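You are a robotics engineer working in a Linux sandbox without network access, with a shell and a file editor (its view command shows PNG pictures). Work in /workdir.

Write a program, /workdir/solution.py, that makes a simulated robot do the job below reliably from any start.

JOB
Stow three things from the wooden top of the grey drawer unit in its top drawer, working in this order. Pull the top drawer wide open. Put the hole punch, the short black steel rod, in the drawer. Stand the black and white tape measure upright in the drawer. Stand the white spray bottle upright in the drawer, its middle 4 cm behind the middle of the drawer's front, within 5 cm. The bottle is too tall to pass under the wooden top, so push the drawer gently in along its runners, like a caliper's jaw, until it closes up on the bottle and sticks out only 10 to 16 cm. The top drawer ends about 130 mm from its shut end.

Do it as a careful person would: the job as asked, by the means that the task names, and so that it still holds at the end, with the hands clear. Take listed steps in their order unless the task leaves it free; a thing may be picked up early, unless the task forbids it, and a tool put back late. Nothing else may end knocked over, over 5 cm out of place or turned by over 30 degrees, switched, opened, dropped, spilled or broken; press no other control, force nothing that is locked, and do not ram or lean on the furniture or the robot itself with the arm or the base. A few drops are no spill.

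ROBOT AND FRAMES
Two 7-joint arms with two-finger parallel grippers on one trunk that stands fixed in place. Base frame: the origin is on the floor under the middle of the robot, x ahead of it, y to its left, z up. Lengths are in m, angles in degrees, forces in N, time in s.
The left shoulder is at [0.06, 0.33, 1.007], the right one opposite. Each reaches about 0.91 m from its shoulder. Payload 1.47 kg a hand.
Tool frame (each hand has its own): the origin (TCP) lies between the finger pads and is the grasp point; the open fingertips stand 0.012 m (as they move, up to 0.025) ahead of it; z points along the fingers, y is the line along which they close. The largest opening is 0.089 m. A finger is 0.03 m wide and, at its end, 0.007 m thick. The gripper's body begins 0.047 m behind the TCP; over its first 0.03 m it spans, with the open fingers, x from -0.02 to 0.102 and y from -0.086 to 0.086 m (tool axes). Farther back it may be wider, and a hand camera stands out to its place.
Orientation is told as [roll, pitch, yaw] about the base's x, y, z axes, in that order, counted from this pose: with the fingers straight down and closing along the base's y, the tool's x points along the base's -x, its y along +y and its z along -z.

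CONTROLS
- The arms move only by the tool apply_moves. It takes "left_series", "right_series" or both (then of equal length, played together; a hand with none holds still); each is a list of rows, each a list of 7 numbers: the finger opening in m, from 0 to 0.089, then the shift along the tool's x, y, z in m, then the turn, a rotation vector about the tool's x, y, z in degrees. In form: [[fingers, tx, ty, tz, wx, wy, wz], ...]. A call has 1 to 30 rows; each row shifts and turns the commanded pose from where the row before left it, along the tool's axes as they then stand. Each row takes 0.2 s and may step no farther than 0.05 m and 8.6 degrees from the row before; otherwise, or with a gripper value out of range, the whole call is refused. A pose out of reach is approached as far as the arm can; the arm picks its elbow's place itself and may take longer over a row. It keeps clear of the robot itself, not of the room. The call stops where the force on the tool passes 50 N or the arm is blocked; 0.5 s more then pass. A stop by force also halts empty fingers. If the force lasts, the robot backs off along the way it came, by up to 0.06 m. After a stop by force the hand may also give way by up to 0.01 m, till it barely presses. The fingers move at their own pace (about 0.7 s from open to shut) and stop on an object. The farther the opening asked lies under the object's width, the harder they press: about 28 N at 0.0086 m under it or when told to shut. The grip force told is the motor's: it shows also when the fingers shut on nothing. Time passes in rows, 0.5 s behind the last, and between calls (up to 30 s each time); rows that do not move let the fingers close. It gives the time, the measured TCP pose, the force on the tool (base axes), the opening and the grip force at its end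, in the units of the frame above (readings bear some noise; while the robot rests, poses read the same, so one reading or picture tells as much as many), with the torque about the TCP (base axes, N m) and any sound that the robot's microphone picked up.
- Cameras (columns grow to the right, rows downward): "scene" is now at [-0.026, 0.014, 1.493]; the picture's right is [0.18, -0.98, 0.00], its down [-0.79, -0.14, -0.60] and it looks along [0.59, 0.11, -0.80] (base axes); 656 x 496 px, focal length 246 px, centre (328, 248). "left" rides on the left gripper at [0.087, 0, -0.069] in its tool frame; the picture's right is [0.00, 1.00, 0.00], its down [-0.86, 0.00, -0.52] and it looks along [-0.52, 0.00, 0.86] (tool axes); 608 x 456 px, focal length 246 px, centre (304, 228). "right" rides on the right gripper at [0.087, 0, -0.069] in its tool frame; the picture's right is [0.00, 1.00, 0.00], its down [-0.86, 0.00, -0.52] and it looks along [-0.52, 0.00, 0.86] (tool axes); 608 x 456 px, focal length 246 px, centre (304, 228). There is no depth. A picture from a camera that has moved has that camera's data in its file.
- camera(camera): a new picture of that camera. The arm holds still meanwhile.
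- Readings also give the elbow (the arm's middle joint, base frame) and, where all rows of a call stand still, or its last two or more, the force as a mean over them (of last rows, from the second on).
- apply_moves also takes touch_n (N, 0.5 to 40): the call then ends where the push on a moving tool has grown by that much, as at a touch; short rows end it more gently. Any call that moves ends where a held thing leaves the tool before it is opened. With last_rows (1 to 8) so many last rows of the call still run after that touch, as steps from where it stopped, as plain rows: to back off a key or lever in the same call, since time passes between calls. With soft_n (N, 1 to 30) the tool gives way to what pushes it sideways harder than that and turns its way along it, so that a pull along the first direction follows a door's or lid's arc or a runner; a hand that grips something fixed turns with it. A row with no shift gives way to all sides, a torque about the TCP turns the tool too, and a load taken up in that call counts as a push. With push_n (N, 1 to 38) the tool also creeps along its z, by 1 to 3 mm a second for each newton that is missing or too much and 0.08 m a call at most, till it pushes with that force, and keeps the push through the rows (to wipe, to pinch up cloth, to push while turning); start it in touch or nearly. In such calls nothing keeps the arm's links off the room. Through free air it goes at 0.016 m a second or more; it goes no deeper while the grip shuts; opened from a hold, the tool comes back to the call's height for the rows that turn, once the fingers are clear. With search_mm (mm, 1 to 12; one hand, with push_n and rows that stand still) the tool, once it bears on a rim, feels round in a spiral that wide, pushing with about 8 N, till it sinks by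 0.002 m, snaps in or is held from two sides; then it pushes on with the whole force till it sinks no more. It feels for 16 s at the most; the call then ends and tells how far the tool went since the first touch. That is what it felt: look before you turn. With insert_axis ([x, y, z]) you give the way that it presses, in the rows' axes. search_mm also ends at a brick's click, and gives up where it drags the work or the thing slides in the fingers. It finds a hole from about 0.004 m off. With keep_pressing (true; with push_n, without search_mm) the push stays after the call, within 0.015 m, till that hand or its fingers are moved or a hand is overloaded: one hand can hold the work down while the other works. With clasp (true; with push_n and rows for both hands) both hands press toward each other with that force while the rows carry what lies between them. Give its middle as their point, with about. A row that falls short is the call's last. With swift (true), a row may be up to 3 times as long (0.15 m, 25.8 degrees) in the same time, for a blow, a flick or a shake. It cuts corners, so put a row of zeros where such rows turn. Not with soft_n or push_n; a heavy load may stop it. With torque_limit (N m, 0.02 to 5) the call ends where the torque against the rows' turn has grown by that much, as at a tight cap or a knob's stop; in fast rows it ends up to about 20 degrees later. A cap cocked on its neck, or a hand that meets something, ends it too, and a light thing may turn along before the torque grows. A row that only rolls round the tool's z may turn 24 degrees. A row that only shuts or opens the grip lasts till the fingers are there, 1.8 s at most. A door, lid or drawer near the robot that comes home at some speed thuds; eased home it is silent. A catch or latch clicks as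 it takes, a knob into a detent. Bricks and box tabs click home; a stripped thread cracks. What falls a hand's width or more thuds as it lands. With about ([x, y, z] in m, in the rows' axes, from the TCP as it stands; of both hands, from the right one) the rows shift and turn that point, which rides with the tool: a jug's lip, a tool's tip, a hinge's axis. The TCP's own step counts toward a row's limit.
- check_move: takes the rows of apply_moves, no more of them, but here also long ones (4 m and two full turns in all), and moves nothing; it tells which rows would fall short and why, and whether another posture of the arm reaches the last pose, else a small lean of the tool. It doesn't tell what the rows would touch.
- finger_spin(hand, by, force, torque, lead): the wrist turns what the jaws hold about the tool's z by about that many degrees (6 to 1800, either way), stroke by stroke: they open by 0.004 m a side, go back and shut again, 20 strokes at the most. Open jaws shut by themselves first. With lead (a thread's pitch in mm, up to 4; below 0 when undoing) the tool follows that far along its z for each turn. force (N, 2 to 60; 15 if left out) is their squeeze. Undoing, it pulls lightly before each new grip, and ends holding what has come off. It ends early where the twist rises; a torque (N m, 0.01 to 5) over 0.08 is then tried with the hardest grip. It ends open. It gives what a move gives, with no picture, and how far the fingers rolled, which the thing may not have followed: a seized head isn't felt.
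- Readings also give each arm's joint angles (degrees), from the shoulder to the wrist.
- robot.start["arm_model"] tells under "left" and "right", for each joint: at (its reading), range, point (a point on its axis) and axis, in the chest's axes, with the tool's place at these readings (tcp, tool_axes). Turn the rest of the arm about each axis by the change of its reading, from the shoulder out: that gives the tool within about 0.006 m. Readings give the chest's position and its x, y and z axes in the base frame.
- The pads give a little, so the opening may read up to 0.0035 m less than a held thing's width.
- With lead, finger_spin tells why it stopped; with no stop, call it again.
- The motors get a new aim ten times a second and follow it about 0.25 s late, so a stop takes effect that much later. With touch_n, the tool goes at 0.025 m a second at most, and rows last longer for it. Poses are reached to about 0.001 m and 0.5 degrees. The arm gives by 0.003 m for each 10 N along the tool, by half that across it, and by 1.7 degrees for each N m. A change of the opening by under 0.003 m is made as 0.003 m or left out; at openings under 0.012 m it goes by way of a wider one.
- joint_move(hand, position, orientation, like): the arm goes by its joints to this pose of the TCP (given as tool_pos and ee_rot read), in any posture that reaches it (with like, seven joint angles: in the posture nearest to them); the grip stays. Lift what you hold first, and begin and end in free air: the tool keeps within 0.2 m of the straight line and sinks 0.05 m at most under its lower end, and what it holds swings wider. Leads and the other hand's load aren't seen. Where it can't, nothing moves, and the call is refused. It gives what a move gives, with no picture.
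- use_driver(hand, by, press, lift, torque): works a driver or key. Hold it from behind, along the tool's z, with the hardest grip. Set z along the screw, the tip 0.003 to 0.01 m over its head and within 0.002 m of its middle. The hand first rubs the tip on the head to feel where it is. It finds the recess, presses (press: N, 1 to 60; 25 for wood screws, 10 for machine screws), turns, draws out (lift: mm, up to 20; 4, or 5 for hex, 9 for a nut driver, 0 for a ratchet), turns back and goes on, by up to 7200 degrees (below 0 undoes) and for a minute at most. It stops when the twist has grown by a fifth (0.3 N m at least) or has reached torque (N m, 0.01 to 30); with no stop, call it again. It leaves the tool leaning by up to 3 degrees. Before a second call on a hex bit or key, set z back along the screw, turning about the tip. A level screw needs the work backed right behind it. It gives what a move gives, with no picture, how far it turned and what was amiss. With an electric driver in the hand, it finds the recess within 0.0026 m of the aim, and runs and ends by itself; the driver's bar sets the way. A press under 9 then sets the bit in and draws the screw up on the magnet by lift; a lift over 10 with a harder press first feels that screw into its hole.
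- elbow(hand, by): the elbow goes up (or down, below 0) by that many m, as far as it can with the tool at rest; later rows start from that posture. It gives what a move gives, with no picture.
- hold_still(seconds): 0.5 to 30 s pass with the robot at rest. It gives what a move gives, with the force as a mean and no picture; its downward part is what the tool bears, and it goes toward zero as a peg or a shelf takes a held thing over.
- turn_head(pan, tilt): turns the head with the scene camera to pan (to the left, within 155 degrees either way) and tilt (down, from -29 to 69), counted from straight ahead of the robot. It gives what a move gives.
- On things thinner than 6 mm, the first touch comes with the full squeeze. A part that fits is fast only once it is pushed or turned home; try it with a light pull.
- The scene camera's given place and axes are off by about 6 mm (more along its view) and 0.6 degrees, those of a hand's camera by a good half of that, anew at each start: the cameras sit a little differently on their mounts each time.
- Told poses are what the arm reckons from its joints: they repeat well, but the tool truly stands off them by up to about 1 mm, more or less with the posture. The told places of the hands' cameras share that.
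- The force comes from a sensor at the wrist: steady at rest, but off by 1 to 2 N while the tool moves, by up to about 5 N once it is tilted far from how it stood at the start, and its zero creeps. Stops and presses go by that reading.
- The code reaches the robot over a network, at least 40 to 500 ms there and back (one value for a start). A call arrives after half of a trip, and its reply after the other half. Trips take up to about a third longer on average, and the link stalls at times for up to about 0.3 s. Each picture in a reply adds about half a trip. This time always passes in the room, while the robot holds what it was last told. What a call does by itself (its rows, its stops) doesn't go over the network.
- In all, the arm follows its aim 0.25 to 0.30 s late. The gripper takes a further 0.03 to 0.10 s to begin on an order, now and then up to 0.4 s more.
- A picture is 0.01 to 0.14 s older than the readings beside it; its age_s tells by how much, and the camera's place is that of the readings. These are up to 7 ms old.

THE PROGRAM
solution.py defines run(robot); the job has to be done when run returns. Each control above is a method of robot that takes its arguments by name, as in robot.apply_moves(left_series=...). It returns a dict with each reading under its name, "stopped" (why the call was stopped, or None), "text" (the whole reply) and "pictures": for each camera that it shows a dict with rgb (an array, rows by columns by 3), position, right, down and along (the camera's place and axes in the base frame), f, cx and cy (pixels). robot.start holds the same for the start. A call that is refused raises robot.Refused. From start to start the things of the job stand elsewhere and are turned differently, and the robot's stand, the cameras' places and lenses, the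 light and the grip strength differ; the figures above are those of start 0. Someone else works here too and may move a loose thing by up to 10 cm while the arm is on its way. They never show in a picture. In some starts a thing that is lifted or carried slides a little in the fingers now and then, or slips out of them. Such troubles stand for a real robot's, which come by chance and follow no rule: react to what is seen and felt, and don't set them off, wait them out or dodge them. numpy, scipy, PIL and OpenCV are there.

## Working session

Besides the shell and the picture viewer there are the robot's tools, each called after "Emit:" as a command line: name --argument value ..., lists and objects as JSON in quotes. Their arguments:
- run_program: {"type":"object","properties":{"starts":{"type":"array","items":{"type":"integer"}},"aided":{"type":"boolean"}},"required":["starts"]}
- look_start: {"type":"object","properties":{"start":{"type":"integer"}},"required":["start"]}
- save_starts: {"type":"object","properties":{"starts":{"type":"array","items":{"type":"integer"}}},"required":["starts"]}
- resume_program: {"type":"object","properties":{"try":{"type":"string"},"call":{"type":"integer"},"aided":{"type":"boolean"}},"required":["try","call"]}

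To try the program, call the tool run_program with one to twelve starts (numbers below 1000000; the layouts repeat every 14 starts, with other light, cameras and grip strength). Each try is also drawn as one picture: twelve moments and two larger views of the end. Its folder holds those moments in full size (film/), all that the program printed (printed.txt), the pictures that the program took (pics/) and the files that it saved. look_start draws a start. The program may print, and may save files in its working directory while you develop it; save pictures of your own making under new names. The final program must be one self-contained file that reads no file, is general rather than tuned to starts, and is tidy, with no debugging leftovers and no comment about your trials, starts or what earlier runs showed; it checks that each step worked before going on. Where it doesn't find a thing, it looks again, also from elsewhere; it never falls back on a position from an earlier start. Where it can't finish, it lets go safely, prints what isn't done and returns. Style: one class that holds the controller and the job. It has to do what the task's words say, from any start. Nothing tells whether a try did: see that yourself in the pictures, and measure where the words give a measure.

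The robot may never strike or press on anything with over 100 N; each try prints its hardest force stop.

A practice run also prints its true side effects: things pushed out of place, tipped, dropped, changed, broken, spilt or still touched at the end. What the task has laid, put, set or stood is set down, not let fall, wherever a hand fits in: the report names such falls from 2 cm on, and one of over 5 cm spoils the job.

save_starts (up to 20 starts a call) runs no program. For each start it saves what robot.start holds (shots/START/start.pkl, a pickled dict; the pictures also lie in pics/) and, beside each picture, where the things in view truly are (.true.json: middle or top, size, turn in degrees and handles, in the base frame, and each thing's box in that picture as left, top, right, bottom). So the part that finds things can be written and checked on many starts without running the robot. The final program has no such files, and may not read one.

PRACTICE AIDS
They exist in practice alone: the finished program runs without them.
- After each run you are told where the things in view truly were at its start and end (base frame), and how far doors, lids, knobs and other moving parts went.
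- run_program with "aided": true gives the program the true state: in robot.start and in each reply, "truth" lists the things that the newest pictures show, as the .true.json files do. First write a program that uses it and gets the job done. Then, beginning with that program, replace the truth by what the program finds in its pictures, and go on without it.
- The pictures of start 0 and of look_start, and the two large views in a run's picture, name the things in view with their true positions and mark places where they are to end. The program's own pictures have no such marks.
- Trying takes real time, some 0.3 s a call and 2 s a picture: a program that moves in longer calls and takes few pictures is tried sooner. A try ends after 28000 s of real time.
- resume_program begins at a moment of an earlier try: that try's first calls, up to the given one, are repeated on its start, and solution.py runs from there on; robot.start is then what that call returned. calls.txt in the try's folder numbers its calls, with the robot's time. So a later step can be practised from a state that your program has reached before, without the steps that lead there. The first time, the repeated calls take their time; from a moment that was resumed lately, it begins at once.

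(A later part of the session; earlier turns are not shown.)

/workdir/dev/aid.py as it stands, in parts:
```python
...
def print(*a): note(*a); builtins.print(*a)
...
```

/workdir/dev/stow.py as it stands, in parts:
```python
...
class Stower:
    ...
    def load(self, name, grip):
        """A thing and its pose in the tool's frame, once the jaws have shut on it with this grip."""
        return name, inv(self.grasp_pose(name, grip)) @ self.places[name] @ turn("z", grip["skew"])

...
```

Emit:
run_program --starts '[140,141,142,143,144,145,146,147,148,149,150,151]' --aided true

```text
start 140: the program ran to its end; ended at 464 s after 265 calls; force stops 0; side effects: spray was dropped, not set down; spray bottle was let fall 11 cm into its place; picture: runs/048_start140/film.png
truly, at the start (base frame, m): top drawer middle [0.775, -0.05, 0.779], slid to 0.0 (shut 0.0, open 0.475); hole punch middle [0.648, -0.053, 0.901], turned 180.0 degrees; tape measure middle [0.794, -0.031, 0.928], turned 16.0 degrees; spray bottle middle [0.674, 0.179, 1.03], turned 98.0 degrees
truly, at the end (base frame, m): top drawer middle [0.651, -0.05, 0.779], slid to 0.1242 (shut 0.0, open 0.475); spray bottle middle [0.513, -0.042, 0.895], turned -90.0 degrees
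truly, parts that move: top drawer slides from 0 (shut) to 475 (open) mm: 0 at the start, 0 to 395.3 on the way, 124.2 at the end; spray bottle trigger turns from 0 (shut) to 20 (open) degrees: -0 at the start, -0 to -0 on the way, -0 at the end; second drawer slides from 0 (shut) to 475 (open) mm: 0 at the start, 0 to 0 on the way, 0 at the end; third drawer slides from 0 (shut) to 475 (open) mm: 0 at the start, 0 to 0 on the way, 0 at the end
Trouble: the left hand did not arrive: dropped on purpose.
The job is done.

start 141: the program ran to its end; ended at 334 s after 203 calls; force stops 0; side effects: spray was dropped, not set down; spray bottle was let fall 15 cm into its place; picture: runs/048_start141/film.png
truly, at the start (base frame, m): top drawer middle [0.725, -0.05, 0.779], slid to 0.0 (shut 0.0, open 0.475); hole punch middle [0.598, -0.053, 0.901], turned 180.0 degrees; tape measure middle [0.806, -0.082, 0.928], turned -74.0 degrees; spray bottle middle [0.656, 0.121, 1.03], turned -46.0 degrees; spray bottle trigger middle [0.631, 0.147, 1.12], turned to -0.0 degrees (shut 0.0, open 20.0)
truly, at the end (base frame, m): top drawer middle [0.601, -0.05, 0.779], slid to 0.1244 (shut 0.0, open 0.475); tape measure middle [0.599, -0.182, 0.794], turned -150.0 degrees; spray bottle middle [0.463, -0.05, 0.895], turned -90.0 degrees
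truly, parts that move: top drawer slides from 0 (shut) to 475 (open) mm: 0 at the start, 0 to 344.5 on the way, 124.4 at the end; spray bottle trigger turns from 0 (shut) to 20 (open) degrees: -0 at the start, -0 to -0 on the way, -0 at the end; second drawer slides from 0 (shut) to 475 (open) mm: 0 at the start, 0 to 0 on the way, 0 at the end; third drawer slides from 0 (shut) to 475 (open) mm: 0 at the start, 0 to 0 on the way, 0 at the end
Trouble: the left hand did not arrive: dropped on purpose.
The job is done.

start 142: the program ran to its end; ended at 421 s after 232 calls; force stops 0; side effects: none; picture: runs/048_start142/film.png
truly, at the start (base frame, m): top drawer middle [0.775, 0.0, 0.779], slid to 0.0 (shut 0.0, open 0.475); hole punch middle [0.648, -0.003, 0.901], turned 180.0 degrees; tape measure middle [0.792, -0.072, 0.928], turned 158.0 degrees; spray bottle middle [0.716, 0.136, 1.03], turned -93.0 degrees; spray bottle trigger middle [0.718, 0.173, 1.12], turned to -0.0 degrees (shut 0.0, open 20.0)
truly, at the end (base frame, m): top drawer middle [0.651, 0.0, 0.779], slid to 0.1245 (shut 0.0, open 0.475); spray bottle middle [0.513, -0.006, 0.895], turned 90.0 degrees
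truly, parts that move: top drawer slides from 0 (shut) to 475 (open) mm: 0 at the start, 0 to 394.8 on the way, 124.5 at the end; spray bottle trigger turns from 0 (shut) to 20 (open) degrees: -0 at the start, -0 to -0 on the way, -0 at the end; second drawer slides from 0 (shut) to 475 (open) mm: 0 at the start, 0 to 0 on the way, 0 at the end; third drawer slides from 0 (shut) to 475 (open) mm: 0 at the start, 0 to 0 on the way, 0 at the end
Trouble: the left hand did not arrive: dropped on purpose.
Trouble: the left hand does not come free.
The job is done.

start 143: the program ran to its end; ended at 398 s after 240 calls; force stops 0; side effects: none; picture: runs/048_start143/film.png
truly, at the start (base frame, m): top drawer middle [0.725, -0.05, 0.779], slid to 0.0 (shut 0.0, open 0.475); hole punch middle [0.598, -0.053, 0.901], turned 180.0 degrees; tape measure middle [0.819, -0.09, 0.928], turned 170.0 degrees; spray bottle middle [0.638, 0.154, 1.03], turned -84.0 degrees; spray bottle trigger middle [0.634, 0.191, 1.12], turned to -0.0 degrees (shut 0.0, open 20.0)
truly, at the end (base frame, m): top drawer middle [0.6, -0.05, 0.779], slid to 0.1248 (shut 0.0, open 0.475); hole punch middle [0.562, 0.112, 0.766], turned -41.0 degrees; spray bottle middle [0.463, -0.044, 0.895], turned -90.0 degrees
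truly, parts that move: top drawer slides from 0 (shut) to 475 (open) mm: 0 at the start, 0 to 345.4 on the way, 124.8 at the end; spray bottle trigger turns from 0 (shut) to 20 (open) degrees: -0 at the start, -0 to -0 on the way, -0 at the end; second drawer slides from 0 (shut) to 475 (open) mm: 0 at the start, 0 to 0 on the way, 0 at the end; third drawer slides from 0 (shut) to 475 (open) mm: 0 at the start, 0 to 0 on the way, 0 at the end
Trouble: the left hand did not arrive: dropped on purpose.
The job is done.

start 144: the program ran to its end; ended at 598 s after 313 calls; force stops 0; side effects: none; picture: runs/048_start144/film.png
truly, at the start (base frame, m): top drawer middle [0.775, 0.0, 0.779], slid to 0.0 (shut 0.0, open 0.475); hole punch middle [0.648, -0.003, 0.901], turned 180.0 degrees; tape measure middle [0.838, 0.003, 0.928], turned -134.0 degrees; spray bottle middle [0.66, 0.21, 1.03], turned 38.0 degrees; spray bottle trigger middle [0.631, 0.188, 1.12], turned to -0.0 degrees (shut 0.0, open 20.0)
truly, at the end (base frame, m): top drawer middle [0.65, 0.0, 0.779], slid to 0.1251 (shut 0.0, open 0.475); hole punch middle [0.601, 0.205, 0.766], turned -75.0 degrees; spray bottle middle [0.513, -0.002, 0.895], turned 90.0 degrees
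truly, parts that move: top drawer slides from 0 (shut) to 475 (open) mm: 0 at the start, 0 to 394.9 on the way, 125.1 at the end; spray bottle trigger turns from 0 (shut) to 20 (open) degrees: -0 at the start, -0 to -0 on the way, -0 at the end; second drawer slides from 0 (shut) to 475 (open) mm: 0 at the start, 0 to 0 on the way, 0 at the end; third drawer slides from 0 (shut) to 475 (open) mm: 0 at the start, 0 to 0 on the way, 0 at the end
Trouble: the left hand did not arrive: dropped on purpose.
Trouble: the right hand did not arrive: stopped in row 14 (right hand): the held thing left the tool.
Trouble: the left hand did not arrive: stopped in row 21 (left hand): the arm was blocked (forearm on something outside).
Trouble: the left hand does not come free.
Trouble: joint_move was refused (it found no way there; nothing moved).
The job is done.

start 145: the program ran to its end; ended at 357 s after 204 calls; force stops 0; side effects: spray was dropped, not set down; spray bottle was let fall 13 cm into its place; picture: runs/048_start145/film.png
truly, at the start (base frame, m): top drawer middle [0.725, -0.05, 0.779], slid to 0.0 (shut 0.0, open 0.475); hole punch middle [0.598, -0.053, 0.901], turned 180.0 degrees; tape measure middle [0.739, -0.131, 0.928], turned 1.0 degrees; spray bottle middle [0.634, 0.177, 1.03], turned 66.0 degrees; spray bottle trigger middle [0.619, 0.144, 1.12], turned to -0.0 degrees (shut 0.0, open 20.0)
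truly, at the end (base frame, m): top drawer middle [0.6, -0.05, 0.779], slid to 0.1255 (shut 0.0, open 0.475); spray bottle middle [0.463, -0.052, 0.895], turned -90.0 degrees
truly, parts that move: top drawer slides from 0 (shut) to 475 (open) mm: 0 at the start, 0 to 345.9 on the way, 125.5 at the end; spray bottle trigger turns from 0 (shut) to 20 (open) degrees: -0 at the start, -0 to -0 on the way, -0 at the end; second drawer slides from 0 (shut) to 475 (open) mm: 0 at the start, 0 to 0 on the way, 0 at the end; third drawer slides from 0 (shut) to 475 (open) mm: 0 at the start, 0 to 0 on the way, 0 at the end
Trouble: the left hand did not arrive: dropped on purpose.
The job is done.

start 146: the program ran to its end; ended at 389 s after 240 calls; force stops 0; side effects: none; picture: runs/048_start146/film.png
truly, at the start (base frame, m): top drawer middle [0.775, -0.05, 0.779], slid to 0.0 (shut 0.0, open 0.475); hole punch middle [0.648, -0.053, 0.901], turned 180.0 degrees; tape measure middle [0.77, -0.068, 0.928], turned 19.0 degrees; spray bottle middle [0.677, 0.182, 1.03], turned 158.0 degrees; spray bottle trigger middle [0.711, 0.168, 1.12], turned to -0.0 degrees (shut 0.0, open 20.0)
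truly, at the end (base frame, m): top drawer middle [0.652, -0.05, 0.779], slid to 0.1228 (shut 0.0, open 0.475); tape measure middle [0.619, 0.075, 0.794], turned 30.0 degrees; spray bottle middle [0.513, -0.059, 0.895], turned 90.0 degrees; spray bottle trigger middle [0.512, -0.096, 0.986], turned to -0.0 degrees (shut 0.0, open 20.0)
truly, parts that move: top drawer slides from 0 (shut) to 475 (open) mm: 0 at the start, 0 to 395.6 on the way, 122.8 at the end; spray bottle trigger turns from 0 (shut) to 20 (open) degrees: -0 at the start, -0 to -0 on the way, -0 at the end; second drawer slides from 0 (shut) to 475 (open) mm: 0 at the start, 0 to 0 on the way, 0 at the end; third drawer slides from 0 (shut) to 475 (open) mm: 0 at the start, 0 to 0 on the way, 0 at the end
Trouble: the left hand did not arrive: dropped on purpose.
The job is done.

start 147: the program ran to its end; ended at 413 s after 229 calls; force stops 0; side effects: none; picture: runs/048_start147/film.png
truly, at the start (base frame, m): top drawer middle [0.775, -0.05, 0.779], slid to 0.0 (shut 0.0, open 0.475); hole punch middle [0.648, -0.053, 0.901], turned 180.0 degrees; tape measure middle [0.728, 0.034, 0.928], turned -18.0 degrees; spray bottle middle [0.698, 0.209, 1.03], turned 126.0 degrees
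truly, at the end (base frame, m): top drawer middle [0.65, -0.05, 0.779], slid to 0.1247 (shut 0.0, open 0.475); spray bottle middle [0.513, -0.049, 0.895], turned 90.0 degrees; spray bottle trigger middle [0.512, -0.086, 0.986], turned to -0.0 degrees (shut 0.0, open 20.0)
truly, parts that move: top drawer slides from 0 (shut) to 475 (open) mm: 0 at the start, 0 to 394.3 on the way, 124.7 at the end; second drawer slides from 0 (shut) to 475 (open) mm: 0 at the start, 0 to 0 on the way, 0 at the end; third drawer slides from 0 (shut) to 475 (open) mm: 0 at the start, 0 to 0 on the way, 0 at the end; spray bottle trigger turns from 0 (shut) to 20 (open) degrees: -0 at the start, -0 to -0 on the way, -0 at the end
Trouble: the right hand did not arrive: stopped in row 8 (right hand): the held thing left the tool.
Trouble: the left hand did not arrive: dropped on purpose.
The job is done.

start 148: the program ran to its end; ended at 351 s after 197 calls; force stops 0; side effects: none; picture: runs/048_start148/film.png
truly, at the start (base frame, m): top drawer middle [0.775, -0.1, 0.779], slid to 0.0 (shut 0.0, open 0.475); hole punch middle [0.648, -0.103, 0.901], turned 180.0 degrees; tape measure middle [0.68, -0.246, 0.928], turned 107.0 degrees; spray bottle middle [0.737, -0.039, 1.03], turned 97.0 degrees
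truly, at the end (base frame, m): top drawer middle [0.38, -0.1, 0.779], slid to 0.3953 (shut 0.0, open 0.475); hole punch middle [0.429, 0.023, 0.766], turned 177.0 degrees; top drawer inside top [0.446, -0.1, 0.76], turned -90.0 degrees; tape measure middle [0.431, -0.261, 0.794], turned 93.0 degrees; spray bottle middle [0.428, -0.14, 0.895], turned 162.0 degrees; spray bottle trigger middle [0.463, -0.152, 0.986], turned to -0.0 degrees (shut 0.0, open 20.0)
truly, parts that move: top drawer slides from 0 (shut) to 475 (open) mm: 0 at the start, 0 to 395.3 on the way, 395.3 at the end; spray bottle trigger turns from 0 (shut) to 20 (open) degrees: -0 at the start, -0 to -0 on the way, -0 at the end; second drawer slides from 0 (shut) to 475 (open) mm: 0 at the start, 0 to 0 on the way, 0 at the end; third drawer slides from 0 (shut) to 475 (open) mm: 0 at the start, 0 to 0 on the way, 0 at the end
Trouble: the left hand did not arrive: dropped on purpose.
Trouble: the left hand did not arrive: stopped in row 7 (left hand): the arm was blocked (upper arm on something outside).
Trouble: the left hand did not arrive: stopped in row 2 (left hand): the arm was blocked.
Trouble: the left hand did not arrive: stopped in row 2 (left hand): the arm was blocked (upper arm on something outside).
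Not done: stow the spray bottle; push the drawer up to the bottle.

start 149: the program ran to its end; ended at 395 s after 241 calls; force stops 0; side effects: none; picture: runs/048_start149/film.png
truly, at the start (base frame, m): top drawer middle [0.775, 0.0, 0.779], slid to 0.0 (shut 0.0, open 0.475); hole punch middle [0.648, -0.003, 0.901], turned 180.0 degrees; tape measure middle [0.69, -0.151, 0.928], turned 123.0 degrees; spray bottle middle [0.742, 0.247, 1.03], turned 42.0 degrees
truly, at the end (base frame, m): top drawer middle [0.651, 0.0, 0.779], slid to 0.1244 (shut 0.0, open 0.475); tape measure middle [0.622, -0.131, 0.794], turned 120.0 degrees; spray bottle middle [0.513, 0.005, 0.895], turned -90.0 degrees
truly, parts that move: top drawer slides from 0 (shut) to 475 (open) mm: 0 at the start, 0 to 396.8 on the way, 124.4 at the end; spray bottle trigger turns from 0 (shut) to 20 (open) degrees: -0 at the start, -0 to -0 on the way, -0 at the end; second drawer slides from 0 (shut) to 475 (open) mm: 0 at the start, 0 to 0 on the way, 0 at the end; third drawer slides from 0 (shut) to 475 (open) mm: 0 at the start, 0 to 0 on the way, 0 at the end
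Trouble: the left hand did not arrive: dropped on purpose.
The job is done.

start 150: the program ran to its end; ended at 505 s after 262 calls; force stops 0; side effects: none; picture: runs/048_start150/film.png
truly, at the start (base frame, m): top drawer middle [0.775, -0.05, 0.779], slid to 0.0 (shut 0.0, open 0.475); hole punch middle [0.648, -0.053, 0.901], turned 180.0 degrees; tape measure middle [0.754, -0.073, 0.928], turned -89.0 degrees; spray bottle middle [0.709, 0.07, 1.03], turned -108.0 degrees; spray bottle trigger middle [0.72, 0.105, 1.12], turned to -0.0 degrees (shut 0.0, open 20.0)
truly, at the end (base frame, m): top drawer middle [0.652, -0.05, 0.779], slid to 0.1233 (shut 0.0, open 0.475); spray bottle middle [0.513, -0.054, 0.895], turned -90.0 degrees
truly, parts that move: top drawer slides from 0 (shut) to 475 (open) mm: 0 at the start, 0 to 395.7 on the way, 123.3 at the end; spray bottle trigger turns from 0 (shut) to 20 (open) degrees: -0 at the start, -0 to -0 on the way, -0 at the end; second drawer slides from 0 (shut) to 475 (open) mm: 0 at the start, 0 to 0 on the way, 0 at the end; third drawer slides from 0 (shut) to 475 (open) mm: 0 at the start, 0 to 0 on the way, 0 at the end
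Trouble: the right hand did not arrive: dropped on purpose.
The job is done.

start 151: the program ran to its end; ended at 501 s after 319 calls; force stops 0; side effects: spray was dropped, not set down; spray bottle was let fall 15 cm into its place; picture: runs/048_start151/film.png
truly, at the start (base frame, m): top drawer middle [0.725, -0.05, 0.779], slid to 0.0 (shut 0.0, open 0.475); hole punch middle [0.598, -0.053, 0.901], turned 180.0 degrees; tape measure middle [0.803, 0.131, 0.928], turned 70.0 degrees; spray bottle middle [0.601, 0.061, 1.03], turned 12.0 degrees; spray bottle trigger middle [0.565, 0.054, 1.12], turned to -0.0 degrees (shut 0.0, open 20.0)
truly, at the end (base frame, m): top drawer middle [0.6, -0.05, 0.779], slid to 0.1253 (shut 0.0, open 0.475); spray bottle middle [0.463, -0.048, 0.895], turned -90.0 degrees
truly, parts that move: top drawer slides from 0 (shut) to 475 (open) mm: 0 at the start, 0 to 348 on the way, 125.3 at the end; spray bottle trigger turns from 0 (shut) to 20 (open) degrees: -0 at the start, -0 to -0 on the way, -0 at the end; second drawer slides from 0 (shut) to 475 (open) mm: 0 at the start, 0 to 0 on the way, 0 at the end; third drawer slides from 0 (shut) to 475 (open) mm: 0 at the start, 0 to 0 on the way, 0 at the end
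Trouble: the left hand did not arrive: dropped on purpose.
Trouble: the spray bottle slid in the jaws.
The job is done.
```

```bash
cd /workdir/dev; for s in 148 144 142; do echo "=========== $s"; grep -v -E "CHECK|INSPECT" ../runs/048_start$s/log.txt | awk '/DROP/{f=1} f' | sed -e 's/ M \[[^]]*\]//' | cut -c1-235 | head -$([ $s = 142 ] && echo 32 || echo 85); done
```

```text
=========== 148
Trouble DROP spray bottle 0.94 [-0.07, 0.01, 0.283]
MOVED 249.6 tape measure (0.428, -0.239, 0.794, 105.0, 1) -> (0.431, -0.261, 0.794, 93.0, 1)
  251.1 l n2  [-0.0699, 0.0097, 0.283] F [-0.1, 0.0, -0.1] w 0.0 q [26, 0, 7, 99, 48, 58, 105] st 0.0 
Trouble: the left hand did not arrive: dropped on purpose.
  252.5 l n2  [-0.0699, 0.0097, 0.283] F [-0.1, 0.0, -0.3] w 0.018 q [26, 0, 7, 99, 48, 58, 105] st 0.0 
  257.2 l n20 {'touch_n': 3} [-0.0697, 0.0565, 0.3604] F [-0.1, 0.0, -0.2] w 0.018 q [23, -2, 4, 89, 46, 70, 110] st 0.0 
  260.7 l n12  [-0.1823, 0.3441, 0.3236] F [-0.4, -0.1, 0.0] w 0.0876 q [8, -44, -7, 122, 24, 82, 123] st 0.0 
  262.6 l n6  [-0.2389, 0.4879, 0.3058] F [-0.3, 0.0, 0.1] w 0.0876 q [-1, -51, -16, 123, 10, 92, 122] st 0.0 
  270.1 l n12  [-0.2257, 0.3996, 0.2471] F [-0.4, 0.4, 0.2] w 0.0876 q [38, -30, -32, 112, 7, 110, 58] st 0.0 
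  273.2 l n12  [-0.211, 0.3012, 0.189] F [0.0, 0.5, 0.4] w 0.0876 q [63, -11, -27, 107, -9, 112, -8] st 0.0 
  276.3 l n12  [-0.1984, 0.178, 0.1304] F [-0.3, 0.3, -0.1] w 0.0876 q [81, -15, -18, 124, -33, 82, -63] st 0.0 
  280.2 l n12  [-0.1744, -0.0661, 0.0336] F [0.0, 0.2, 0.1] w 0.0876 q [89, 19, -25, 107, -27, 46, -95] st 0.0 
  282.3 l n3  [-0.1671, -0.1589, -0.0008] F [-0.1, 0.2, 0.0] w 0.0876 q [84, 38, -19, 83, -20, 51, -98] st 0.0 
  288.6 l n12  [-0.1938, 0.1465, 0.1158] F [0.0, 0.2, 0.1] w 0.0876 q [85, -18, -21, 131, -39, 70, -77] st 0.0 
  291.8 l n12  [-0.208, 0.2702, 0.1742] F [-0.2, 0.2, 0.5] w 0.0876 q [71, -10, -26, 109, -15, 107, -21] st 0.0 
  294.9 l n12  [-0.2213, 0.3748, 0.2327] F [-0.4, -0.1, 0.5] w 0.0876 q [47, -24, -34, 109, 5, 113, 41] st 0.0 
  298.0 l n12  [-0.2348, 0.464, 0.2909] F [0.0, 0.0, 0.1] w 0.0876 q [9, -48, -22, 121, 10, 96, 107] st 0.0 
  299.3 l n3  [-0.238, 0.4865, 0.3059] F [-0.2, 0.3, 0.0] w 0.0876 q [0, -52, -16, 123, 10, 92, 123] st 0.0 
STUDY 40 tape @[-0.109, -0.153, -0.135] e[0, 0, 0] 3° tilt1 up1.0 y0.0 True far: tape @[-0.109, -0.16, -0.135] e[0, -7, 0] 8° tilt1 up1.0 cpu 2.1
SURVEY 40 open 0.3947/0.3953 hole @[-0.11, 0.131, -0.135] e[1, 1, 1] 3° tilt88 up1.0 | tape @[-0.109, -0.153, -0.135] e[0, 0, 0] 3° tilt1 up1.0 | spray lean -89 tilt91 centre e[0, -14, 4] ['spra 247', 'tape 29', 'hole 26'] cpu 5.4
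RAISE ('left', [-0.34, 0.94, -0.0], array([0.  , 0.06, 0.  , 0.  ])) lean -88.75
  305.2 l n12  [-0.2501, 0.262, 0.1948] F [-0.2, 0.3, 0.5] w 0.0476 q [26, -52, 5, 142, 8, 73, 93] st 0.0 
  309.1 l n12  [-0.2588, -0.0521, 0.0398] F [-0.3, -0.2, -0.1] w 0.0476 q [24, 5, 44, 124, -19, 35, 132] st 0.0 
  310.4 l n3  [-0.2605, -0.134, -0.0017] F [-0.2, 0.0, 0.3] w 0.0476 q [37, 25, 37, 106, -38, 40, 147] st 0.0 
  313.1 l n3  [-0.2441, -0.1442, -0.0517] F [-0.2, 0.1, 0.0] w 0.0476 q [42, 32, 31, 103, -45, 37, 152] st 0.0 
  315.5 l n2  [-0.2428, -0.1424, -0.0528] F [-0.3, 0.1, 0.2] w 0.0476 q [41, 32, 31, 104, -45, 37, 151] st 0.0 
  318.2 l n10 {'touch_n': 3.0} [-0.2304, -0.1541, -0.0996] F [-0.5, 0.9, 0.3] w 0.0476 q [44, 39, 27, 100, -49, 33, 153] st 0.0 
  321.1 l n2  [-0.2305, -0.1518, -0.1013] F [-1.7, 5.7, 0.6] w 0.0308 q [44, 39, 27, 100, -48, 34, 152] st 0.0 
MOVED 321.1 spray bottle (0.346, -0.218, 0.788, 142.0, 91) -> (0.35, -0.218, 0.788, 140.0, 91)
  327.8 l n30  [-0.1525, -0.0606, 0.0647] F [-0.1, -0.2, -7.6] w 0.0308 q [-30, 84, 85, 122, -21, 18, 104] st 0.7 
  329.7 l n6  [-0.1271, -0.031, 0.0741] F [-0.3, 0.1, -8.0] w 0.0308 q [-35, 101, 87, 121, -19, 25, 98] st 1.1 
LOAD 52 spray@[-0.129, -0.046, -0.117] e[1, -7, 2] 1° tilt1 up1.0 seen tilt 0.4 sc 43.3 ag 0.47 mv 8 nominal [3, -1, 8] 1° tilt1 up1.0
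  332.0 l n1  [-0.1271, -0.0309, 0.0742] F [-0.1, 0.0, -8.0] w 0.0308 q [-35, 101, 87, 121, -19, 25, 98] st 1.1 
  333.8 l n7 {'touch_n': 2.5} [-0.1267, -0.0314, 0.0582] F [0.0, -0.9, -4.6] w 0.0308 q [-35, 102, 86, 120, -18, 25, 96] st 1.1 stopped in row 5 (left hand): TOUCH
  335.4 l n2  [-0.1277, -0.0314, 0.0577] F [-0.7, -0.5, -2.8] w 0.0492 q [-35, 102, 86, 120, -18, 25, 96] st 1.1 
MOVED 335.4 spray bottle (0.412, -0.149, 0.896, 139.0, 1) -> (0.419, -0.151, 0.895, 141.0, 0)
  337.3 l n27 {'touch_n': 3} [-0.1191, -0.0115, 0.0577] F [1.1, -0.4, -1.6] w 0.0492 q [-39, 102, 86, 121, -17, 27, 96] st 1.0 stopped in row 6 (left hand): TOUCH
MOVED 337.3 spray bottle (0.419, -0.151, 0.895, 141.0, 0) -> (0.426, -0.139, 0.895, 160.0, 0)
  338.5 l n4 {'touch_n': 3.0} [-0.1203, -0.0117, 0.0563] F [0.7, -0.6, -0.6] w 0.0492 q [-39, 102, 86, 121, -17, 27, 95] st 1.0 stopped in row 3 (left hand): TOUCH
  340.0 l n2  [-0.1207, -0.0118, 0.0564] F [-1.4, -0.3, 0.0] w 0.088 q [-39, 102, 86, 121, -17, 27, 95] st 1.0 
MOVED 340.0 spray bottle (0.424, -0.139, 0.895, 159.0, 0) -> (0.429, -0.14, 0.895, 162.0, 0)
  346.2 l n27 {'touch_n': 3} [-0.0894, 0.0737, 0.0962] F [-0.2, -0.2, 0.0] w 0.0884 q [-51, 99, 90, 122, -14, 39, 98] st 0.6 
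  348.5 l n12  [-0.1169, 0.1842, 0.135] F [-0.1, -0.2, 0.1] w 0.0884 q [-71, 99, 94, 132, -11, 50, 101] st 0.1 stopped in row 7 (left hand): the arm was blocked (upper arm on something outside)
Trouble: the left hand did not arrive: stopped in row 7 (left hand): the arm was blocked (upper arm on something outside).
  349.9 l n12  [-0.1235, 0.1848, 0.1378] F [-0.2, -0.1, 0.1] w 0.0884 q [-72, 99, 94, 133, -11, 51, 101] st 0.1 stopped in row 2 (left hand): the arm was blocked
Trouble: the left hand did not arrive: stopped in row 2 (left hand): the arm was blocked.
  351.3 l n12  [-0.127, 0.1847, 0.1381] F [-0.2, -0.1, 0.0] w 0.0884 q [-72, 99, 94, 133, -10, 51, 101] st 0.1 stopped in row 2 (left hand): the arm was blocked (upper arm on something outside)
Trouble: the left hand did not arrive: stopped in row 2 (left hand): the arm was blocked (upper arm on something outside).
Not done: stow the spray bottle; push the drawer up to the bottle.
=========== 144
Trouble DROP spray bottle 0.82 [-0.107, 0.043, 0.284]
  274.8 l n2  [-0.1068, 0.0421, 0.2835] F [-0.2, -0.9, -0.6] w 0.0 q [81, 49, -115, 78, 78, 136, 58] st 0.0 
Trouble: the left hand did not arrive: dropped on purpose.
  276.2 l n2  [-0.1068, 0.0421, 0.2835] F [0.0, -1.0, -0.7] w 0.0181 q [81, 49, -115, 78, 78, 136, 58] st 0.0 
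  281.0 l n20 {'touch_n': 3} [-0.0912, 0.067, 0.3755] F [-0.2, -1.3, -0.1] w 0.0181 q [56, 36, -97, 46, 85, 142, 75] st 0.9 
  284.6 l n12  [-0.1907, 0.2756, 0.3273] F [-0.2, -1.0, -0.2] w 0.0876 q [81, 64, -158, 112, 61, 134, 87] st 0.0 
  286.5 l n6  [-0.2398, 0.38, 0.3035] F [0.1, -0.4, 0.1] w 0.0876 q [78, 55, -160, 117, 47, 129, 69] st 0.0 
  JM left 293.1 [-2.2, -52.0, -16.5, 123.5, 10.7, 92.5, 122.6] None
  301.8 l n12  [-0.1868, 0.1378, 0.1721] F [0.3, -0.8, -0.3] w 0.0876 q [13, -41, 5, 143, 29, 63, 115] st 0.0 
  305.0 l n12  [-0.135, -0.1061, 0.0379] F [0.0, -0.9, -0.5] w 0.0876 q [27, 8, 18, 119, 34, 38, 102] st 0.0 
  306.5 l n3  [-0.1215, -0.1674, 0.0045] F [0.0, -1.5, -0.4] w 0.0876 q [30, 22, 19, 107, 29, 38, 101] st 0.0 
  312.6 l n12  [-0.1743, 0.0748, 0.1379] F [-0.1, -1.0, -0.6] w 0.0876 q [17, -31, 10, 141, 34, 54, 112] st 0.0 
  315.8 l n12  [-0.2274, 0.3188, 0.2718] F [-0.2, -0.8, -0.4] w 0.0876 q [0, -54, -10, 131, 15, 87, 121] st 0.0 
  317.1 l n3  [-0.24, 0.3792, 0.3052] F [-0.1, -0.5, -0.5] w 0.0876 q [-2, -52, -16, 123, 11, 92, 122] st 0.0 
STUDY 40 tape @[-0.142, -0.226, -0.135] e[-4, 0, 0] -1° tilt1 up1.0 y0.0 True far: tape @[-0.138, -0.225, -0.135] e[0, 1, 0] 2° tilt1 up1.0 cpu 1.8
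SURVEY 40 open 0.3958/0.3945 hole @[-0.209, 0.206, -0.135] e[-1, 1, 0] 2° tilt88 up1.0 | tape @[-0.142, -0.226, -0.135] e[-4, 0, 0] -1° tilt1 up1.0 | spray lean -90 tilt91 centre e[2, 1, 0] ['spra 90', 'tape 45', 'hole 38'] cpu 5.3
RAISE None lean -90.0
RAISE None lean -90.0
RAISE None lean -90.0
  328.3 l n12  [-0.1942, 0.255, 0.2399] F [-0.3, -0.7, -0.3] w 0.0876 q [32, -26, -25, 113, 11, 102, 62] st 0.0 
  332.3 l n12  [-0.149, 0.1314, 0.1744] F [-0.1, -0.2, -0.8] w 0.0876 q [48, 0, -17, 98, 0, 102, -1] st 0.0 
  335.4 l n12  [-0.1035, 0.0067, 0.1086] F [-0.1, 0.2, 0.1] w 0.0876 q [53, 8, -5, 100, -16, 77, -65] st 0.0 
  338.0 l n9  [-0.0694, -0.0862, 0.0593] F [0.1, 0.5, -0.2] w 0.0876 q [51, 15, -2, 103, -13, 52, -123] st 0.0 
  339.8 l n2  [-0.0693, -0.0861, 0.06] F [0.0, -0.3, -0.4] w 0.0 q [51, 15, -2, 102, -13, 52, -123] st 0.0 
  342.0 l n7  [-0.0425, -0.0868, -0.0382] F [-0.2, 0.2, -0.1] w 0.0 q [51, 25, -5, 105, -13, 39, -123] st 0.0 
  343.8 l n5 {'touch_n': 6} [-0.0429, -0.0863, -0.0516] F [-0.8, 0.2, 1.1] w 0.0 q [51, 27, -5, 105, -13, 37, -123] st 0.0 stopped in row 5 (left hand): TOUCH
  347.0 l n12  [-0.0905, -0.0735, -0.0516] F [2.3, -1.1, 4.6] w 0.0 q [53, 20, -5, 115, -16, 35, -118] st 0.0 
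MOVED 347.0 spray bottle (0.513, -0.109, 0.788, -132.0, 91) -> (0.467, -0.095, 0.788, -132.0, 91)
  348.5 l n4  [-0.1093, -0.0694, -0.0517] F [1.5, -0.9, 4.5] w 0.0 q [54, 17, -5, 119, -17, 34, -115] st 0.0 
MOVED 348.5 spray bottle (0.467, -0.095, 0.788, -132.0, 91) -> (0.448, -0.091, 0.788, -132.0, 91)
  351.0 l n8  [-0.1378, -0.0673, 0.0554] F [-0.5, -0.1, -0.3] w 0.0 q [55, 5, -1, 116, -15, 50, -117] st 0.0 
  354.8 l n12  [-0.1656, 0.0521, 0.1216] F [-0.4, 0.4, -0.6] w 0.0876 q [52, -1, -3, 109, -13, 85, -44] st 0.0 
  357.9 l n12  [-0.1928, 0.1709, 0.188] F [0.1, -0.2, -0.6] w 0.0876 q [43, -11, -16, 108, 3, 104, 16] st 0.0 
  361.1 l n12  [-0.2202, 0.2894, 0.2539] F [-0.1, -1.6, -0.5] w 0.0876 q [18, -35, -19, 118, 13, 101, 76] st 0.0 
  363.8 l n9  [-0.24, 0.3801, 0.3044] F [-0.2, -0.5, -0.5] w 0.0876 q [-7, -51, -14, 123, 13, 93, 119] st 0.0 
SURVEY 43 open 0.3958/0.3945 hole @[-0.209, 0.206, -0.135] e[-1, 1, 0] 2° tilt88 up1.0 | tape @[-0.142, -0.226, -0.135] e[-4, 0, 0] -1° tilt1 up1.0 | spray lean -90 tilt91 centre e[5, 1, 0] ['spra 200', 'tape 45', 'hole 38'] cpu 3.1
RAISE ('right', [0.0, 1.0, -0.0], array([0.  , 0.18, 0.04, 1.  ])) lean -90.0
  373.9 r n12  [-0.1988, -0.3244, 0.2376] F [-0.7, 0.1, -0.5] w 0.0477 q [32, -29, -29, 112, 1, 105, 52] st 0.0 
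  377.0 r n12  [-0.1585, -0.2676, 0.1699] F [-0.5, 0.4, -0.8] w 0.0477 q [56, -27, -32, 121, -17, 92, -16] st 0.0 
  380.2 r n12  [-0.1181, -0.2128, 0.1021] F [-0.1, -0.2, -0.6] w 0.0477 q [81, -33, -52, 129, -26, 74, -94] st 0.0 
  382.3 r n6  [-0.0565, -0.1293, 0.0009] F [-0.4, 0.2, -0.7] w 0.0477 q [136, -13, -108, 123, -16, 53, -98] st 0.0 
  385.2 r n3  [-0.0566, -0.1292, -0.0493] F [-0.9, 0.4, -0.5] w 0.0477 q [144, -20, -116, 125, -25, 47, -92] st 0.0 
  387.9 r n2  [-0.0559, -0.1307, -0.0489] F [-0.7, 0.1, -0.8] w 0.0477 q [143, -21, -115, 126, -25, 47, -94] st 0.0 
  390.9 r n11 {'touch_n': 3.0} [-0.0561, -0.1304, -0.0996] F [-0.7, 0.2, -0.7] w 0.0477 q [151, -27, -124, 126, -34, 42, -88] st 0.0 
  394.6 r n2  [-0.0558, -0.1303, -0.0987] F [-0.4, -0.2, -0.1] w 0.0332 q [150, -27, -124, 126, -34, 42, -88] st 0.0 
  397.9 r n30  [-0.0831, -0.1409, -0.0085] F [-0.9, -0.2, -0.9] w 0.0 q [150, 4, -113, 137, -39, 44, -73] st 0.0 stopped in row 14 (right hand): the held thing left the tool
Trouble: the right hand did not arrive: stopped in row 14 (right hand): the held thing left the tool.
  399.3 r n2  [-0.0833, -0.141, -0.0088] F [-0.8, -0.1, -1.0] w 0.0181 q [150, 4, -113, 137, -39, 44, -73] st 0.0 
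  405.5 r n27 {'touch_n': 3} [-0.1177, -0.1108, 0.1082] F [-0.5, -0.2, -1.0] w 0.0181 q [158, 28, -120, 130, -6, 57, -99] st 0.0 
  409.0 r n12  [-0.1583, -0.2, 0.1746] F [-0.3, 0.3, -1.8] w 0.0876 q [113, 29, -102, 101, 8, 108, -42] st 0.0 
  412.2 r n12  [-0.1994, -0.29, 0.2395] F [-0.8, 0.2, -1.1] w 0.0876 q [91, 40, -129, 104, 34, 130, 7] st 0.0 
  415.4 r n12  [-0.2401, -0.3793, 0.3051] F [-0.9, -0.1, -0.6] w 0.0876 q [65, 59, -158, 115, 50, 137, 62] st 0.0 
  JM right 420.7 [-1.5, -52.4, -16.8, 123.7, 10.5, 92.2, 123.2] None
SURVEY 55 open 0.3958/0.3944 hole @[-0.209, 0.206, -0.135] e[-1, 1, 0] 2° tilt88 up1.0 | tape @[-0.142, -0.226, -0.135] e[-4, 0, 0] -1° tilt1 up1.0 | spray lean -90 tilt91 centre e[4, 1, 0] ['spra 205', 'tape 38', 'hole 37'] cpu 3.4
RAISE ('left', [0.0, 1.0, -0.0], array([-90.,   0.,   0.,   0.])) lean -90.0
  431.8 l n12  [-0.1682, 0.2142, 0.1783] F [-0.2, -1.6, -0.3] w 0.0477 q [9, -33, -4, 133, 22, 77, 92] st 0.0 
  435.0 l n12  [-0.1385, 0.1238, 0.1276] F [-0.4, -0.6, -0.2] w 0.0477 q [25, -3, 0, 109, 8, 88, 27] st 0.0 
  438.1 l n12  [-0.1097, 0.0187, 0.0766] F [-0.6, 0.1, -0.2] w 0.0477 q [33, 8, 11, 104, -8, 75, -38] st 0.0 
  441.3 l n12  [-0.0799, -0.1012, 0.0272] F [-0.6, -0.5, -0.1] w 0.0477 q [32, 24, 19, 94, -12, 61, -118] st 0.0 
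  443.3 l n6  [-0.0655, -0.1613, 0.0011] F [-0.3, -0.7, -0.4] w 0.0477 q [32, 40, 26, 74, -18, 68, -158] st 1.6 
  446.2 l n3  [-0.0656, -0.163, -0.0483] F [-0.2, -0.8, 0.2] w 0.0477 q [32, 43, 25, 78, -19, 62, -157] st 1.7 
  448.8 l n2  [-0.0679, -0.1637, -0.0497] F [-0.1, -0.4, -0.7] w 0.0477 q [32, 43, 25, 78, -19, 62, -157] st 1.6 
  451.6 l n10 {'touch_n': 3.0} [-0.0674, -0.1621, -0.0992] F [-0.3, -0.2, -0.8] w 0.0477 q [32, 47, 24, 80, -21, 56, -155] st 1.6 
  454.5 l n2  [-0.0674, -0.1624, -0.0988] F [-0.4, -0.7, 0.0] w 0.0353 q [32, 47, 24, 80, -21, 56, -156] st 1.7 
  461.3 l n30  [-0.221, -0.1136, 0.0501] F [-0.3, -1.5, -4.4] w 0.0309 q [65, 11, -27, 145, -56, -49, -153] st 2.2 
  466.5 l n21  [-0.2315, -0.0231, 0.0748] F [-0.5, -1.3, -8.5] w 0.0309 q [21, 43, 1, 110, -104, -94, -155] st 0.1 stopped in row 21 (left hand): the arm was blocked (forearm on something outside)
Trouble: the left hand did not arrive: stopped in row 21 (left hand): the arm was blocked (forearm on something outside).
  467.9 l n8 {'touch_n': 2.5} [-0.2315, -0.0226, 0.0724] F [-0.7, -1.7, -8.9] w 0.0309 q [18, 44, 4, 110, -105, -92, -155] st 0.1 stopped in row 4 (left hand): the arm was blocked (forearm on something outside)
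  469.1 l n2  [-0.2303, -0.0236, 0.073] F [0.0, -2.5, -0.7] w 0.0496 q [18, 44, 4, 110, -105, -92, -155] st 0.1 stopped in row 2 (left hand): the arm was blocked
MOVED 469.1 spray bottle (0.301, -0.037, 0.911, 136.0, 8) -> (0.323, -0.032, 0.897, 113.0, 4)
  470.6 l n28 {'touch_n': 3} [-0.2293, -0.022, 0.0731] F [0.1, -2.0, -0.9] w 0.0491 q [16, 44, 6, 110, -106, -91, -155] st 0.1 stopped in row 3 (left hand): TOUCH
  472.4 l n4 {'touch_n': 3.0} [-0.232, -0.0229, 0.0762] F [-0.2, -2.7, -7.1] w 0.0491 q [14, 43, 9, 110, -107, -89, -155] st 0.1 stopped in row 4 (left hand): the arm was blocked (forearm on something outside)
  474.0 l n2  [-0.2321, -0.0228, 0.0762] F [-1.4, -0.9, -1.4] w 0.088 q [14, 43, 9, 110, -108, -89, -155] st 0.1 
MOVED 474.0 spray bottle (0.32, -0.033, 0.897, 115.0, 4) -> (0.327, -0.033, 0.897, 125.0, 5)
  476.6 l n28 {'touch_n': 3} [-0.2128, 0.0035, 0.0789] F [-0.8, -1.6, -1.1] w 0.088 q [0, 47, 23, 107, -117, -84, -150] st 0.0 stopped in row 9 (left hand): TOUCH
MOVED 476.6 spray bottle (0.327, -0.033, 0.897, 125.0, 5) -> (0.314, -0.035, 0.895, 125.0, 1)
  478.6 l n4 {'touch_n': 3.0} [-0.2203, 0.0032, 0.0858] F [-0.6, -1.5, -1.2] w 0.088 q [-1, 45, 24, 109, -117, -84, -150] st 0.0 stopped in row 3 (left hand): the arm was blocked (forearm on something outside)
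  479.8 l n2  [-0.2202, 0.0032, 0.0857] F [-0.6, -1.6, -1.1] w 0.088 q [-1, 45, 24, 109, -117, -84, -150] st 0.0 
  483.5 l n28 {'touch_n': 3} [-0.2129, 0.0353, 0.0978] F [-0.9, -1.4, -1.3] w 0.088 q [-12, 47, 34, 108, -125, -83, -144] st 0.0 stopped in row 11 (left hand): the arm was blocked (hand on something outside)
  485.0 l n4 {'touch_n': 3.0} [-0.2133, 0.0352, 0.0826] F [-0.6, -1.8, -1.2] w 0.088 q [-12, 49, 33, 107, -126, -82, -145] st 0.0 
  486.2 l n2  [-0.2132, 0.0351, 0.0831] F [-0.6, -1.8, -1.2] w 0.088 q [-12, 49, 33, 107, -126, -82, -145] st 0.0 
Trouble: the left hand does not come free.
  490.1 l n12  [-0.2267, 0.2676, 0.2541] F [-0.4, -1.4, -0.2] w 0.088 q [-136, 22, 121, 119, -141, -84, -107] st 0.0 
  493.4 l n9  [-0.2394, 0.3794, 0.305] F [-0.4, -0.8, -0.3] w 0.088 q [-160, 26, 147, 99, -170, -87, -56] st 0.0 
Trouble: joint_move was refused (it found no way there; nothing moved).
=========== 142
Trouble DROP spray bottle 1.07 [-0.135, 0.005, 0.164]
  285.3 l n2  [-0.1355, 0.0048, 0.1636] F [0.3, 0.6, 1.2] w 0.0329 q [69, 36, -71, 93, 74, 129, 43] st 0.0 
Trouble: the left hand did not arrive: dropped on purpose.
  286.7 l n3  [-0.1352, 0.0044, 0.1851] F [0.3, 0.9, -5.3] w 0.0329 q [68, 34, -70, 91, 75, 130, 46] st 0.0 
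  288.5 l n4  [-0.1354, 0.005, 0.1134] F [0.3, 0.6, -5.1] w 0.0329 q [68, 39, -68, 96, 74, 126, 37] st 0.0 
  291.1 l n14 {'touch_n': 2.5} [-0.1352, 0.0052, 0.0785] F [0.7, 0.7, -2.0] w 0.0329 q [68, 42, -67, 98, 75, 125, 33] st 0.0 stopped in row 9 (left hand): TOUCH
  292.5 l n2  [-0.1353, 0.0051, 0.0772] F [0.6, 0.6, -3.4] w 0.0505 q [68, 42, -67, 98, 75, 124, 33] st 0.0 
MOVED 292.5 spray bottle (0.405, 0.005, 0.9, 88.0, 11) -> (0.399, 0.011, 0.9, 90.0, 10)
  294.1 l n27 {'touch_n': 3} [-0.1253, 0.0132, 0.0775] F [0.2, 1.6, 1.4] w 0.0505 q [65, 43, -65, 96, 74, 125, 33] st 0.0 stopped in row 5 (left hand): TOUCH
MOVED 294.1 spray bottle (0.399, 0.011, 0.9, 90.0, 10) -> (0.406, 0.02, 0.9, 91.0, 9)
  295.9 l n4 {'touch_n': 3.0} [-0.1252, 0.0128, 0.0653] F [0.5, 0.5, -0.6] w 0.0505 q [64, 44, -64, 97, 74, 125, 32] st 0.0 stopped in row 4 (left hand): TOUCH
MOVED 295.9 spray bottle (0.406, 0.02, 0.9, 91.0, 9) -> (0.407, 0.015, 0.896, 88.0, 2)
  297.5 l n2  [-0.1249, 0.0131, 0.0671] F [0.7, 1.4, 2.3] w 0.0883 q [64, 43, -65, 97, 74, 125, 32] st 0.0 
MOVED 297.5 spray bottle (0.407, 0.015, 0.896, 88.0, 2) -> (0.405, 0.023, 0.896, 91.0, 2)
  298.9 l n28 {'touch_n': 3} [-0.1214, 0.0169, 0.0663] F [0.6, 1.6, 1.9] w 0.0883 q [63, 44, -64, 96, 74, 125, 32] st 0.0 stopped in row 3 (left hand): TOUCH
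MOVED 298.9 spray bottle (0.405, 0.023, 0.896, 91.0, 2) -> (0.408, 0.026, 0.896, 91.0, 1)
  300.6 l n4 {'touch_n': 3.0} [-0.1211, 0.0158, 0.0519] F [0.4, 0.7, 2.9] w 0.0883 q [63, 45, -63, 96, 74, 124, 31] st 0.0 
  301.7 l n2  [-0.121, 0.0159, 0.0521] F [0.4, 0.7, 2.8] w 0.0883 q [63, 45, -63, 96, 74, 124, 31] st 0.0 
  303.9 l n28 {'touch_n': 3} [-0.1028, 0.032, 0.0524] F [0.0, 0.7, 2.9] w 0.0883 q [58, 46, -62, 93, 74, 126, 30] st 0.0 stopped in row 7 (left hand): TOUCH
  305.6 l n4 {'touch_n': 3.0} [-0.1035, 0.0317, 0.0419] F [0.3, 0.5, 2.8] w 0.0883 q [58, 47, -61, 93, 73, 125, 29] st 0.0 stopped in row 4 (left hand): TOUCH
  307.0 l n2  [-0.1033, 0.0313, 0.042] F [-1.8, 0.9, 3.6] w 0.0883 q [58, 47, -61, 93, 74, 125, 29] st 0.0 
Trouble: the left hand does not come free.
  310.6 l n12  [-0.163, 0.3083, 0.2175] F [0.8, 0.3, 1.0] w 0.0883 q [89, 48, -142, 126, 58, 123, 53] st 0.0 
  313.2 l n9  [-0.2384, 0.3844, 0.303] F [0.8, 0.2, -0.1] w 0.0883 q [81, 54, -160, 117, 47, 127, 70] st 0.0 
  JM left 318.0 [-2.7, -52.1, -16.3, 123.5, 11.0, 92.6, 122.3] None
SURVEY 39 open 0.3952/0.3948 hole @[-0.112, 0.129, -0.135] e[-1, 0, 0] 2° tilt88 up1.0 | tape @[-0.111, -0.135, -0.135] e[0, -5, 0] 0° tilt1 up1.0 | spray@[-0.132, 0.03, -0.135] e[0, -4, 0] 2° tilt0 up1.0 ['spra 130', 'tape 52', 'hole 
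PLAN spray bottle left z [0.0, 0.0, -1.0] x [0.08, -1.0, 0.0] [0.0, 0.0, 0.255] 0.027 skew 0 cpu 1.5
  327.6 l n12  [-0.2035, 0.2653, 0.2767] F [0.7, 0.1, 1.0] w 0.0725 q [27, -30, -19, 110, 9, 104, 74] st 0.0 
  330.8 l n12  [-0.1676, 0.1474, 0.2491] F [0.8, 0.1, 0.6] w 0.0725 q [44, -13, -13, 99, 0, 101, 19] st 0.0 
  334.0 l n12  [-0.1317, 0.03, 0.2207] F [0.7, -0.3, 0.2] w 0.0725 q [51, -2, -10, 95, 0, 87, -44] st 0.0 
  337.0 l n3  [-0.1318, 0.032, 0.1699] F [0.3, -0.4, 0.4] w 0.0725 q [50, -3, -9, 105, 0, 78, -44] st 0.0 
  339.6 l n2  [-0.1317, 0.0332, 0.1698] F [0.6, -0.2, 0.2] w 0.0725 q [50, -4, -9, 105, 0, 78, -44] st 0.0 
```

View /workdir/runs/048_start148/film.png

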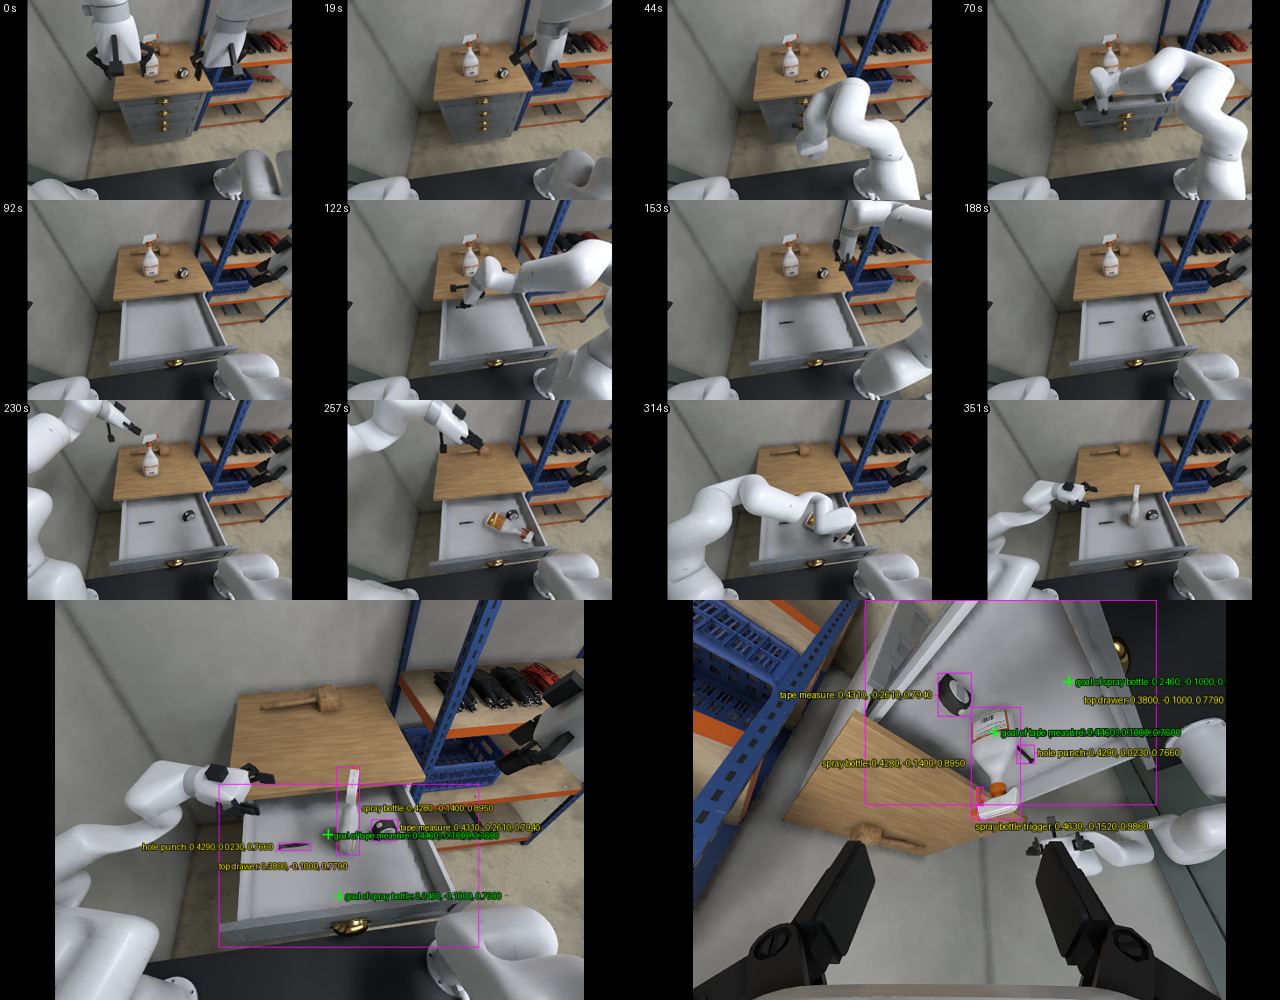

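```bash
cd /workdir/dev; export OMP_NUM_THREADS=1 OPENBLAS_NUM_THREADS=1; cat > e6.py <<'E'
import re,glob,pickle,numpy as np,sys
from scipy.spatial.transform import Rotation as R
st=pickle.load(open('../shots/0/start.pkl','rb'))
def pts(hand,q):
    m=st['arm_model'][hand]; T=np.eye(4); out=[]
    for a,p,ax,qq in zip(m['at'],m['point'],m['axis'],q):
        out.append((T@[*p,1])[:3]+st['chest position'])
        M=np.eye(4); M[:3,:3]=R.from_rotvec(np.radians(qq-a)*np.array(ax)).as_matrix(); M[:3,3]=p-M[:3,:3]@p; T=T@M
    return np.array(out)
if __name__=='__main__':
  print(pts('left',st['left_joint angles']).round(3),st['left_elbow'],st['arm_model']['left']['range'])
  for d in sorted(sum((glob.glob(f'../runs/{r}_*') for r in sys.argv[1:]),[])):
    low=[]; n=0
    for l in open(d+'/log.txt'):
        n+='ELBOW' in l
        m=re.match(r' +([\d.]+) ([lr]) n.* q \[([^\]]*)\]',l)
        if m:
            q=eval(m[3]); e=pts({'l':'left','r':'right'}[m[2]],q)[3]
            if e[2]<1.09: low.append('%s%s y%.2f z%.2f'%(m[1],m[2],e[1],e[2]))
    print(d[8:],'elbow calls',n,len(low),low[:1],low[len(low)//2:][:1],low[-1:])
E
python e6.py 043 048 047 046
```

```text
[[0.06  0.33  1.007]
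 [0.06  0.33  1.007]
 [0.014 0.44  1.275]
 [0.051 0.409 1.294]
 [0.295 0.22  1.463]
 [0.295 0.22  1.463]
 [0.353 0.171 1.365]] [0.052, 0.4092, 1.2941] [[-175.0, 175.0], [-116.0, 118.0], [-175.0, 175.0], [-3.0, 181.0], [-175.0, 175.0], [-95.0, 178.0], [-175.0, 175.0]]
043_start44 elbow calls 0 0 [] [] []
043_start47 elbow calls 0 0 [] [] []
043_start53 elbow calls 0 0 [] [] []
043_start58 elbow calls 0 0 [] [] []
043_start62 elbow calls 0 0 [] [] []
043_start72 elbow calls 0 0 [] [] []
046_start417 elbow calls 0 0 [] [] []
047_start417 elbow calls 0 1 ['722.0r y-0.62 z1.06'] ['722.0r y-0.62 z1.06'] ['722.0r y-0.62 z1.06']
048_start140 elbow calls 0 0 [] [] []
048_start141 elbow calls 0 0 [] [] []
048_start142 elbow calls 0 0 [] [] []
048_start143 elbow calls 0 0 [] [] []
048_start144 elbow calls 0 0 [] [] []
048_start145 elbow calls 0 0 [] [] []
048_start146 elbow calls 0 0 [] [] []
048_start147 elbow calls 0 0 [] [] []
048_start148 elbow calls 0 12 ['327.8l y0.43 z1.03'] ['338.5l y0.47 z0.94'] ['351.3l y0.59 z0.96']
048_start149 elbow calls 0 0 [] [] []
048_start150 elbow calls 0 0 [] [] []
048_start151 elbow calls 0 0 [] [] []
```

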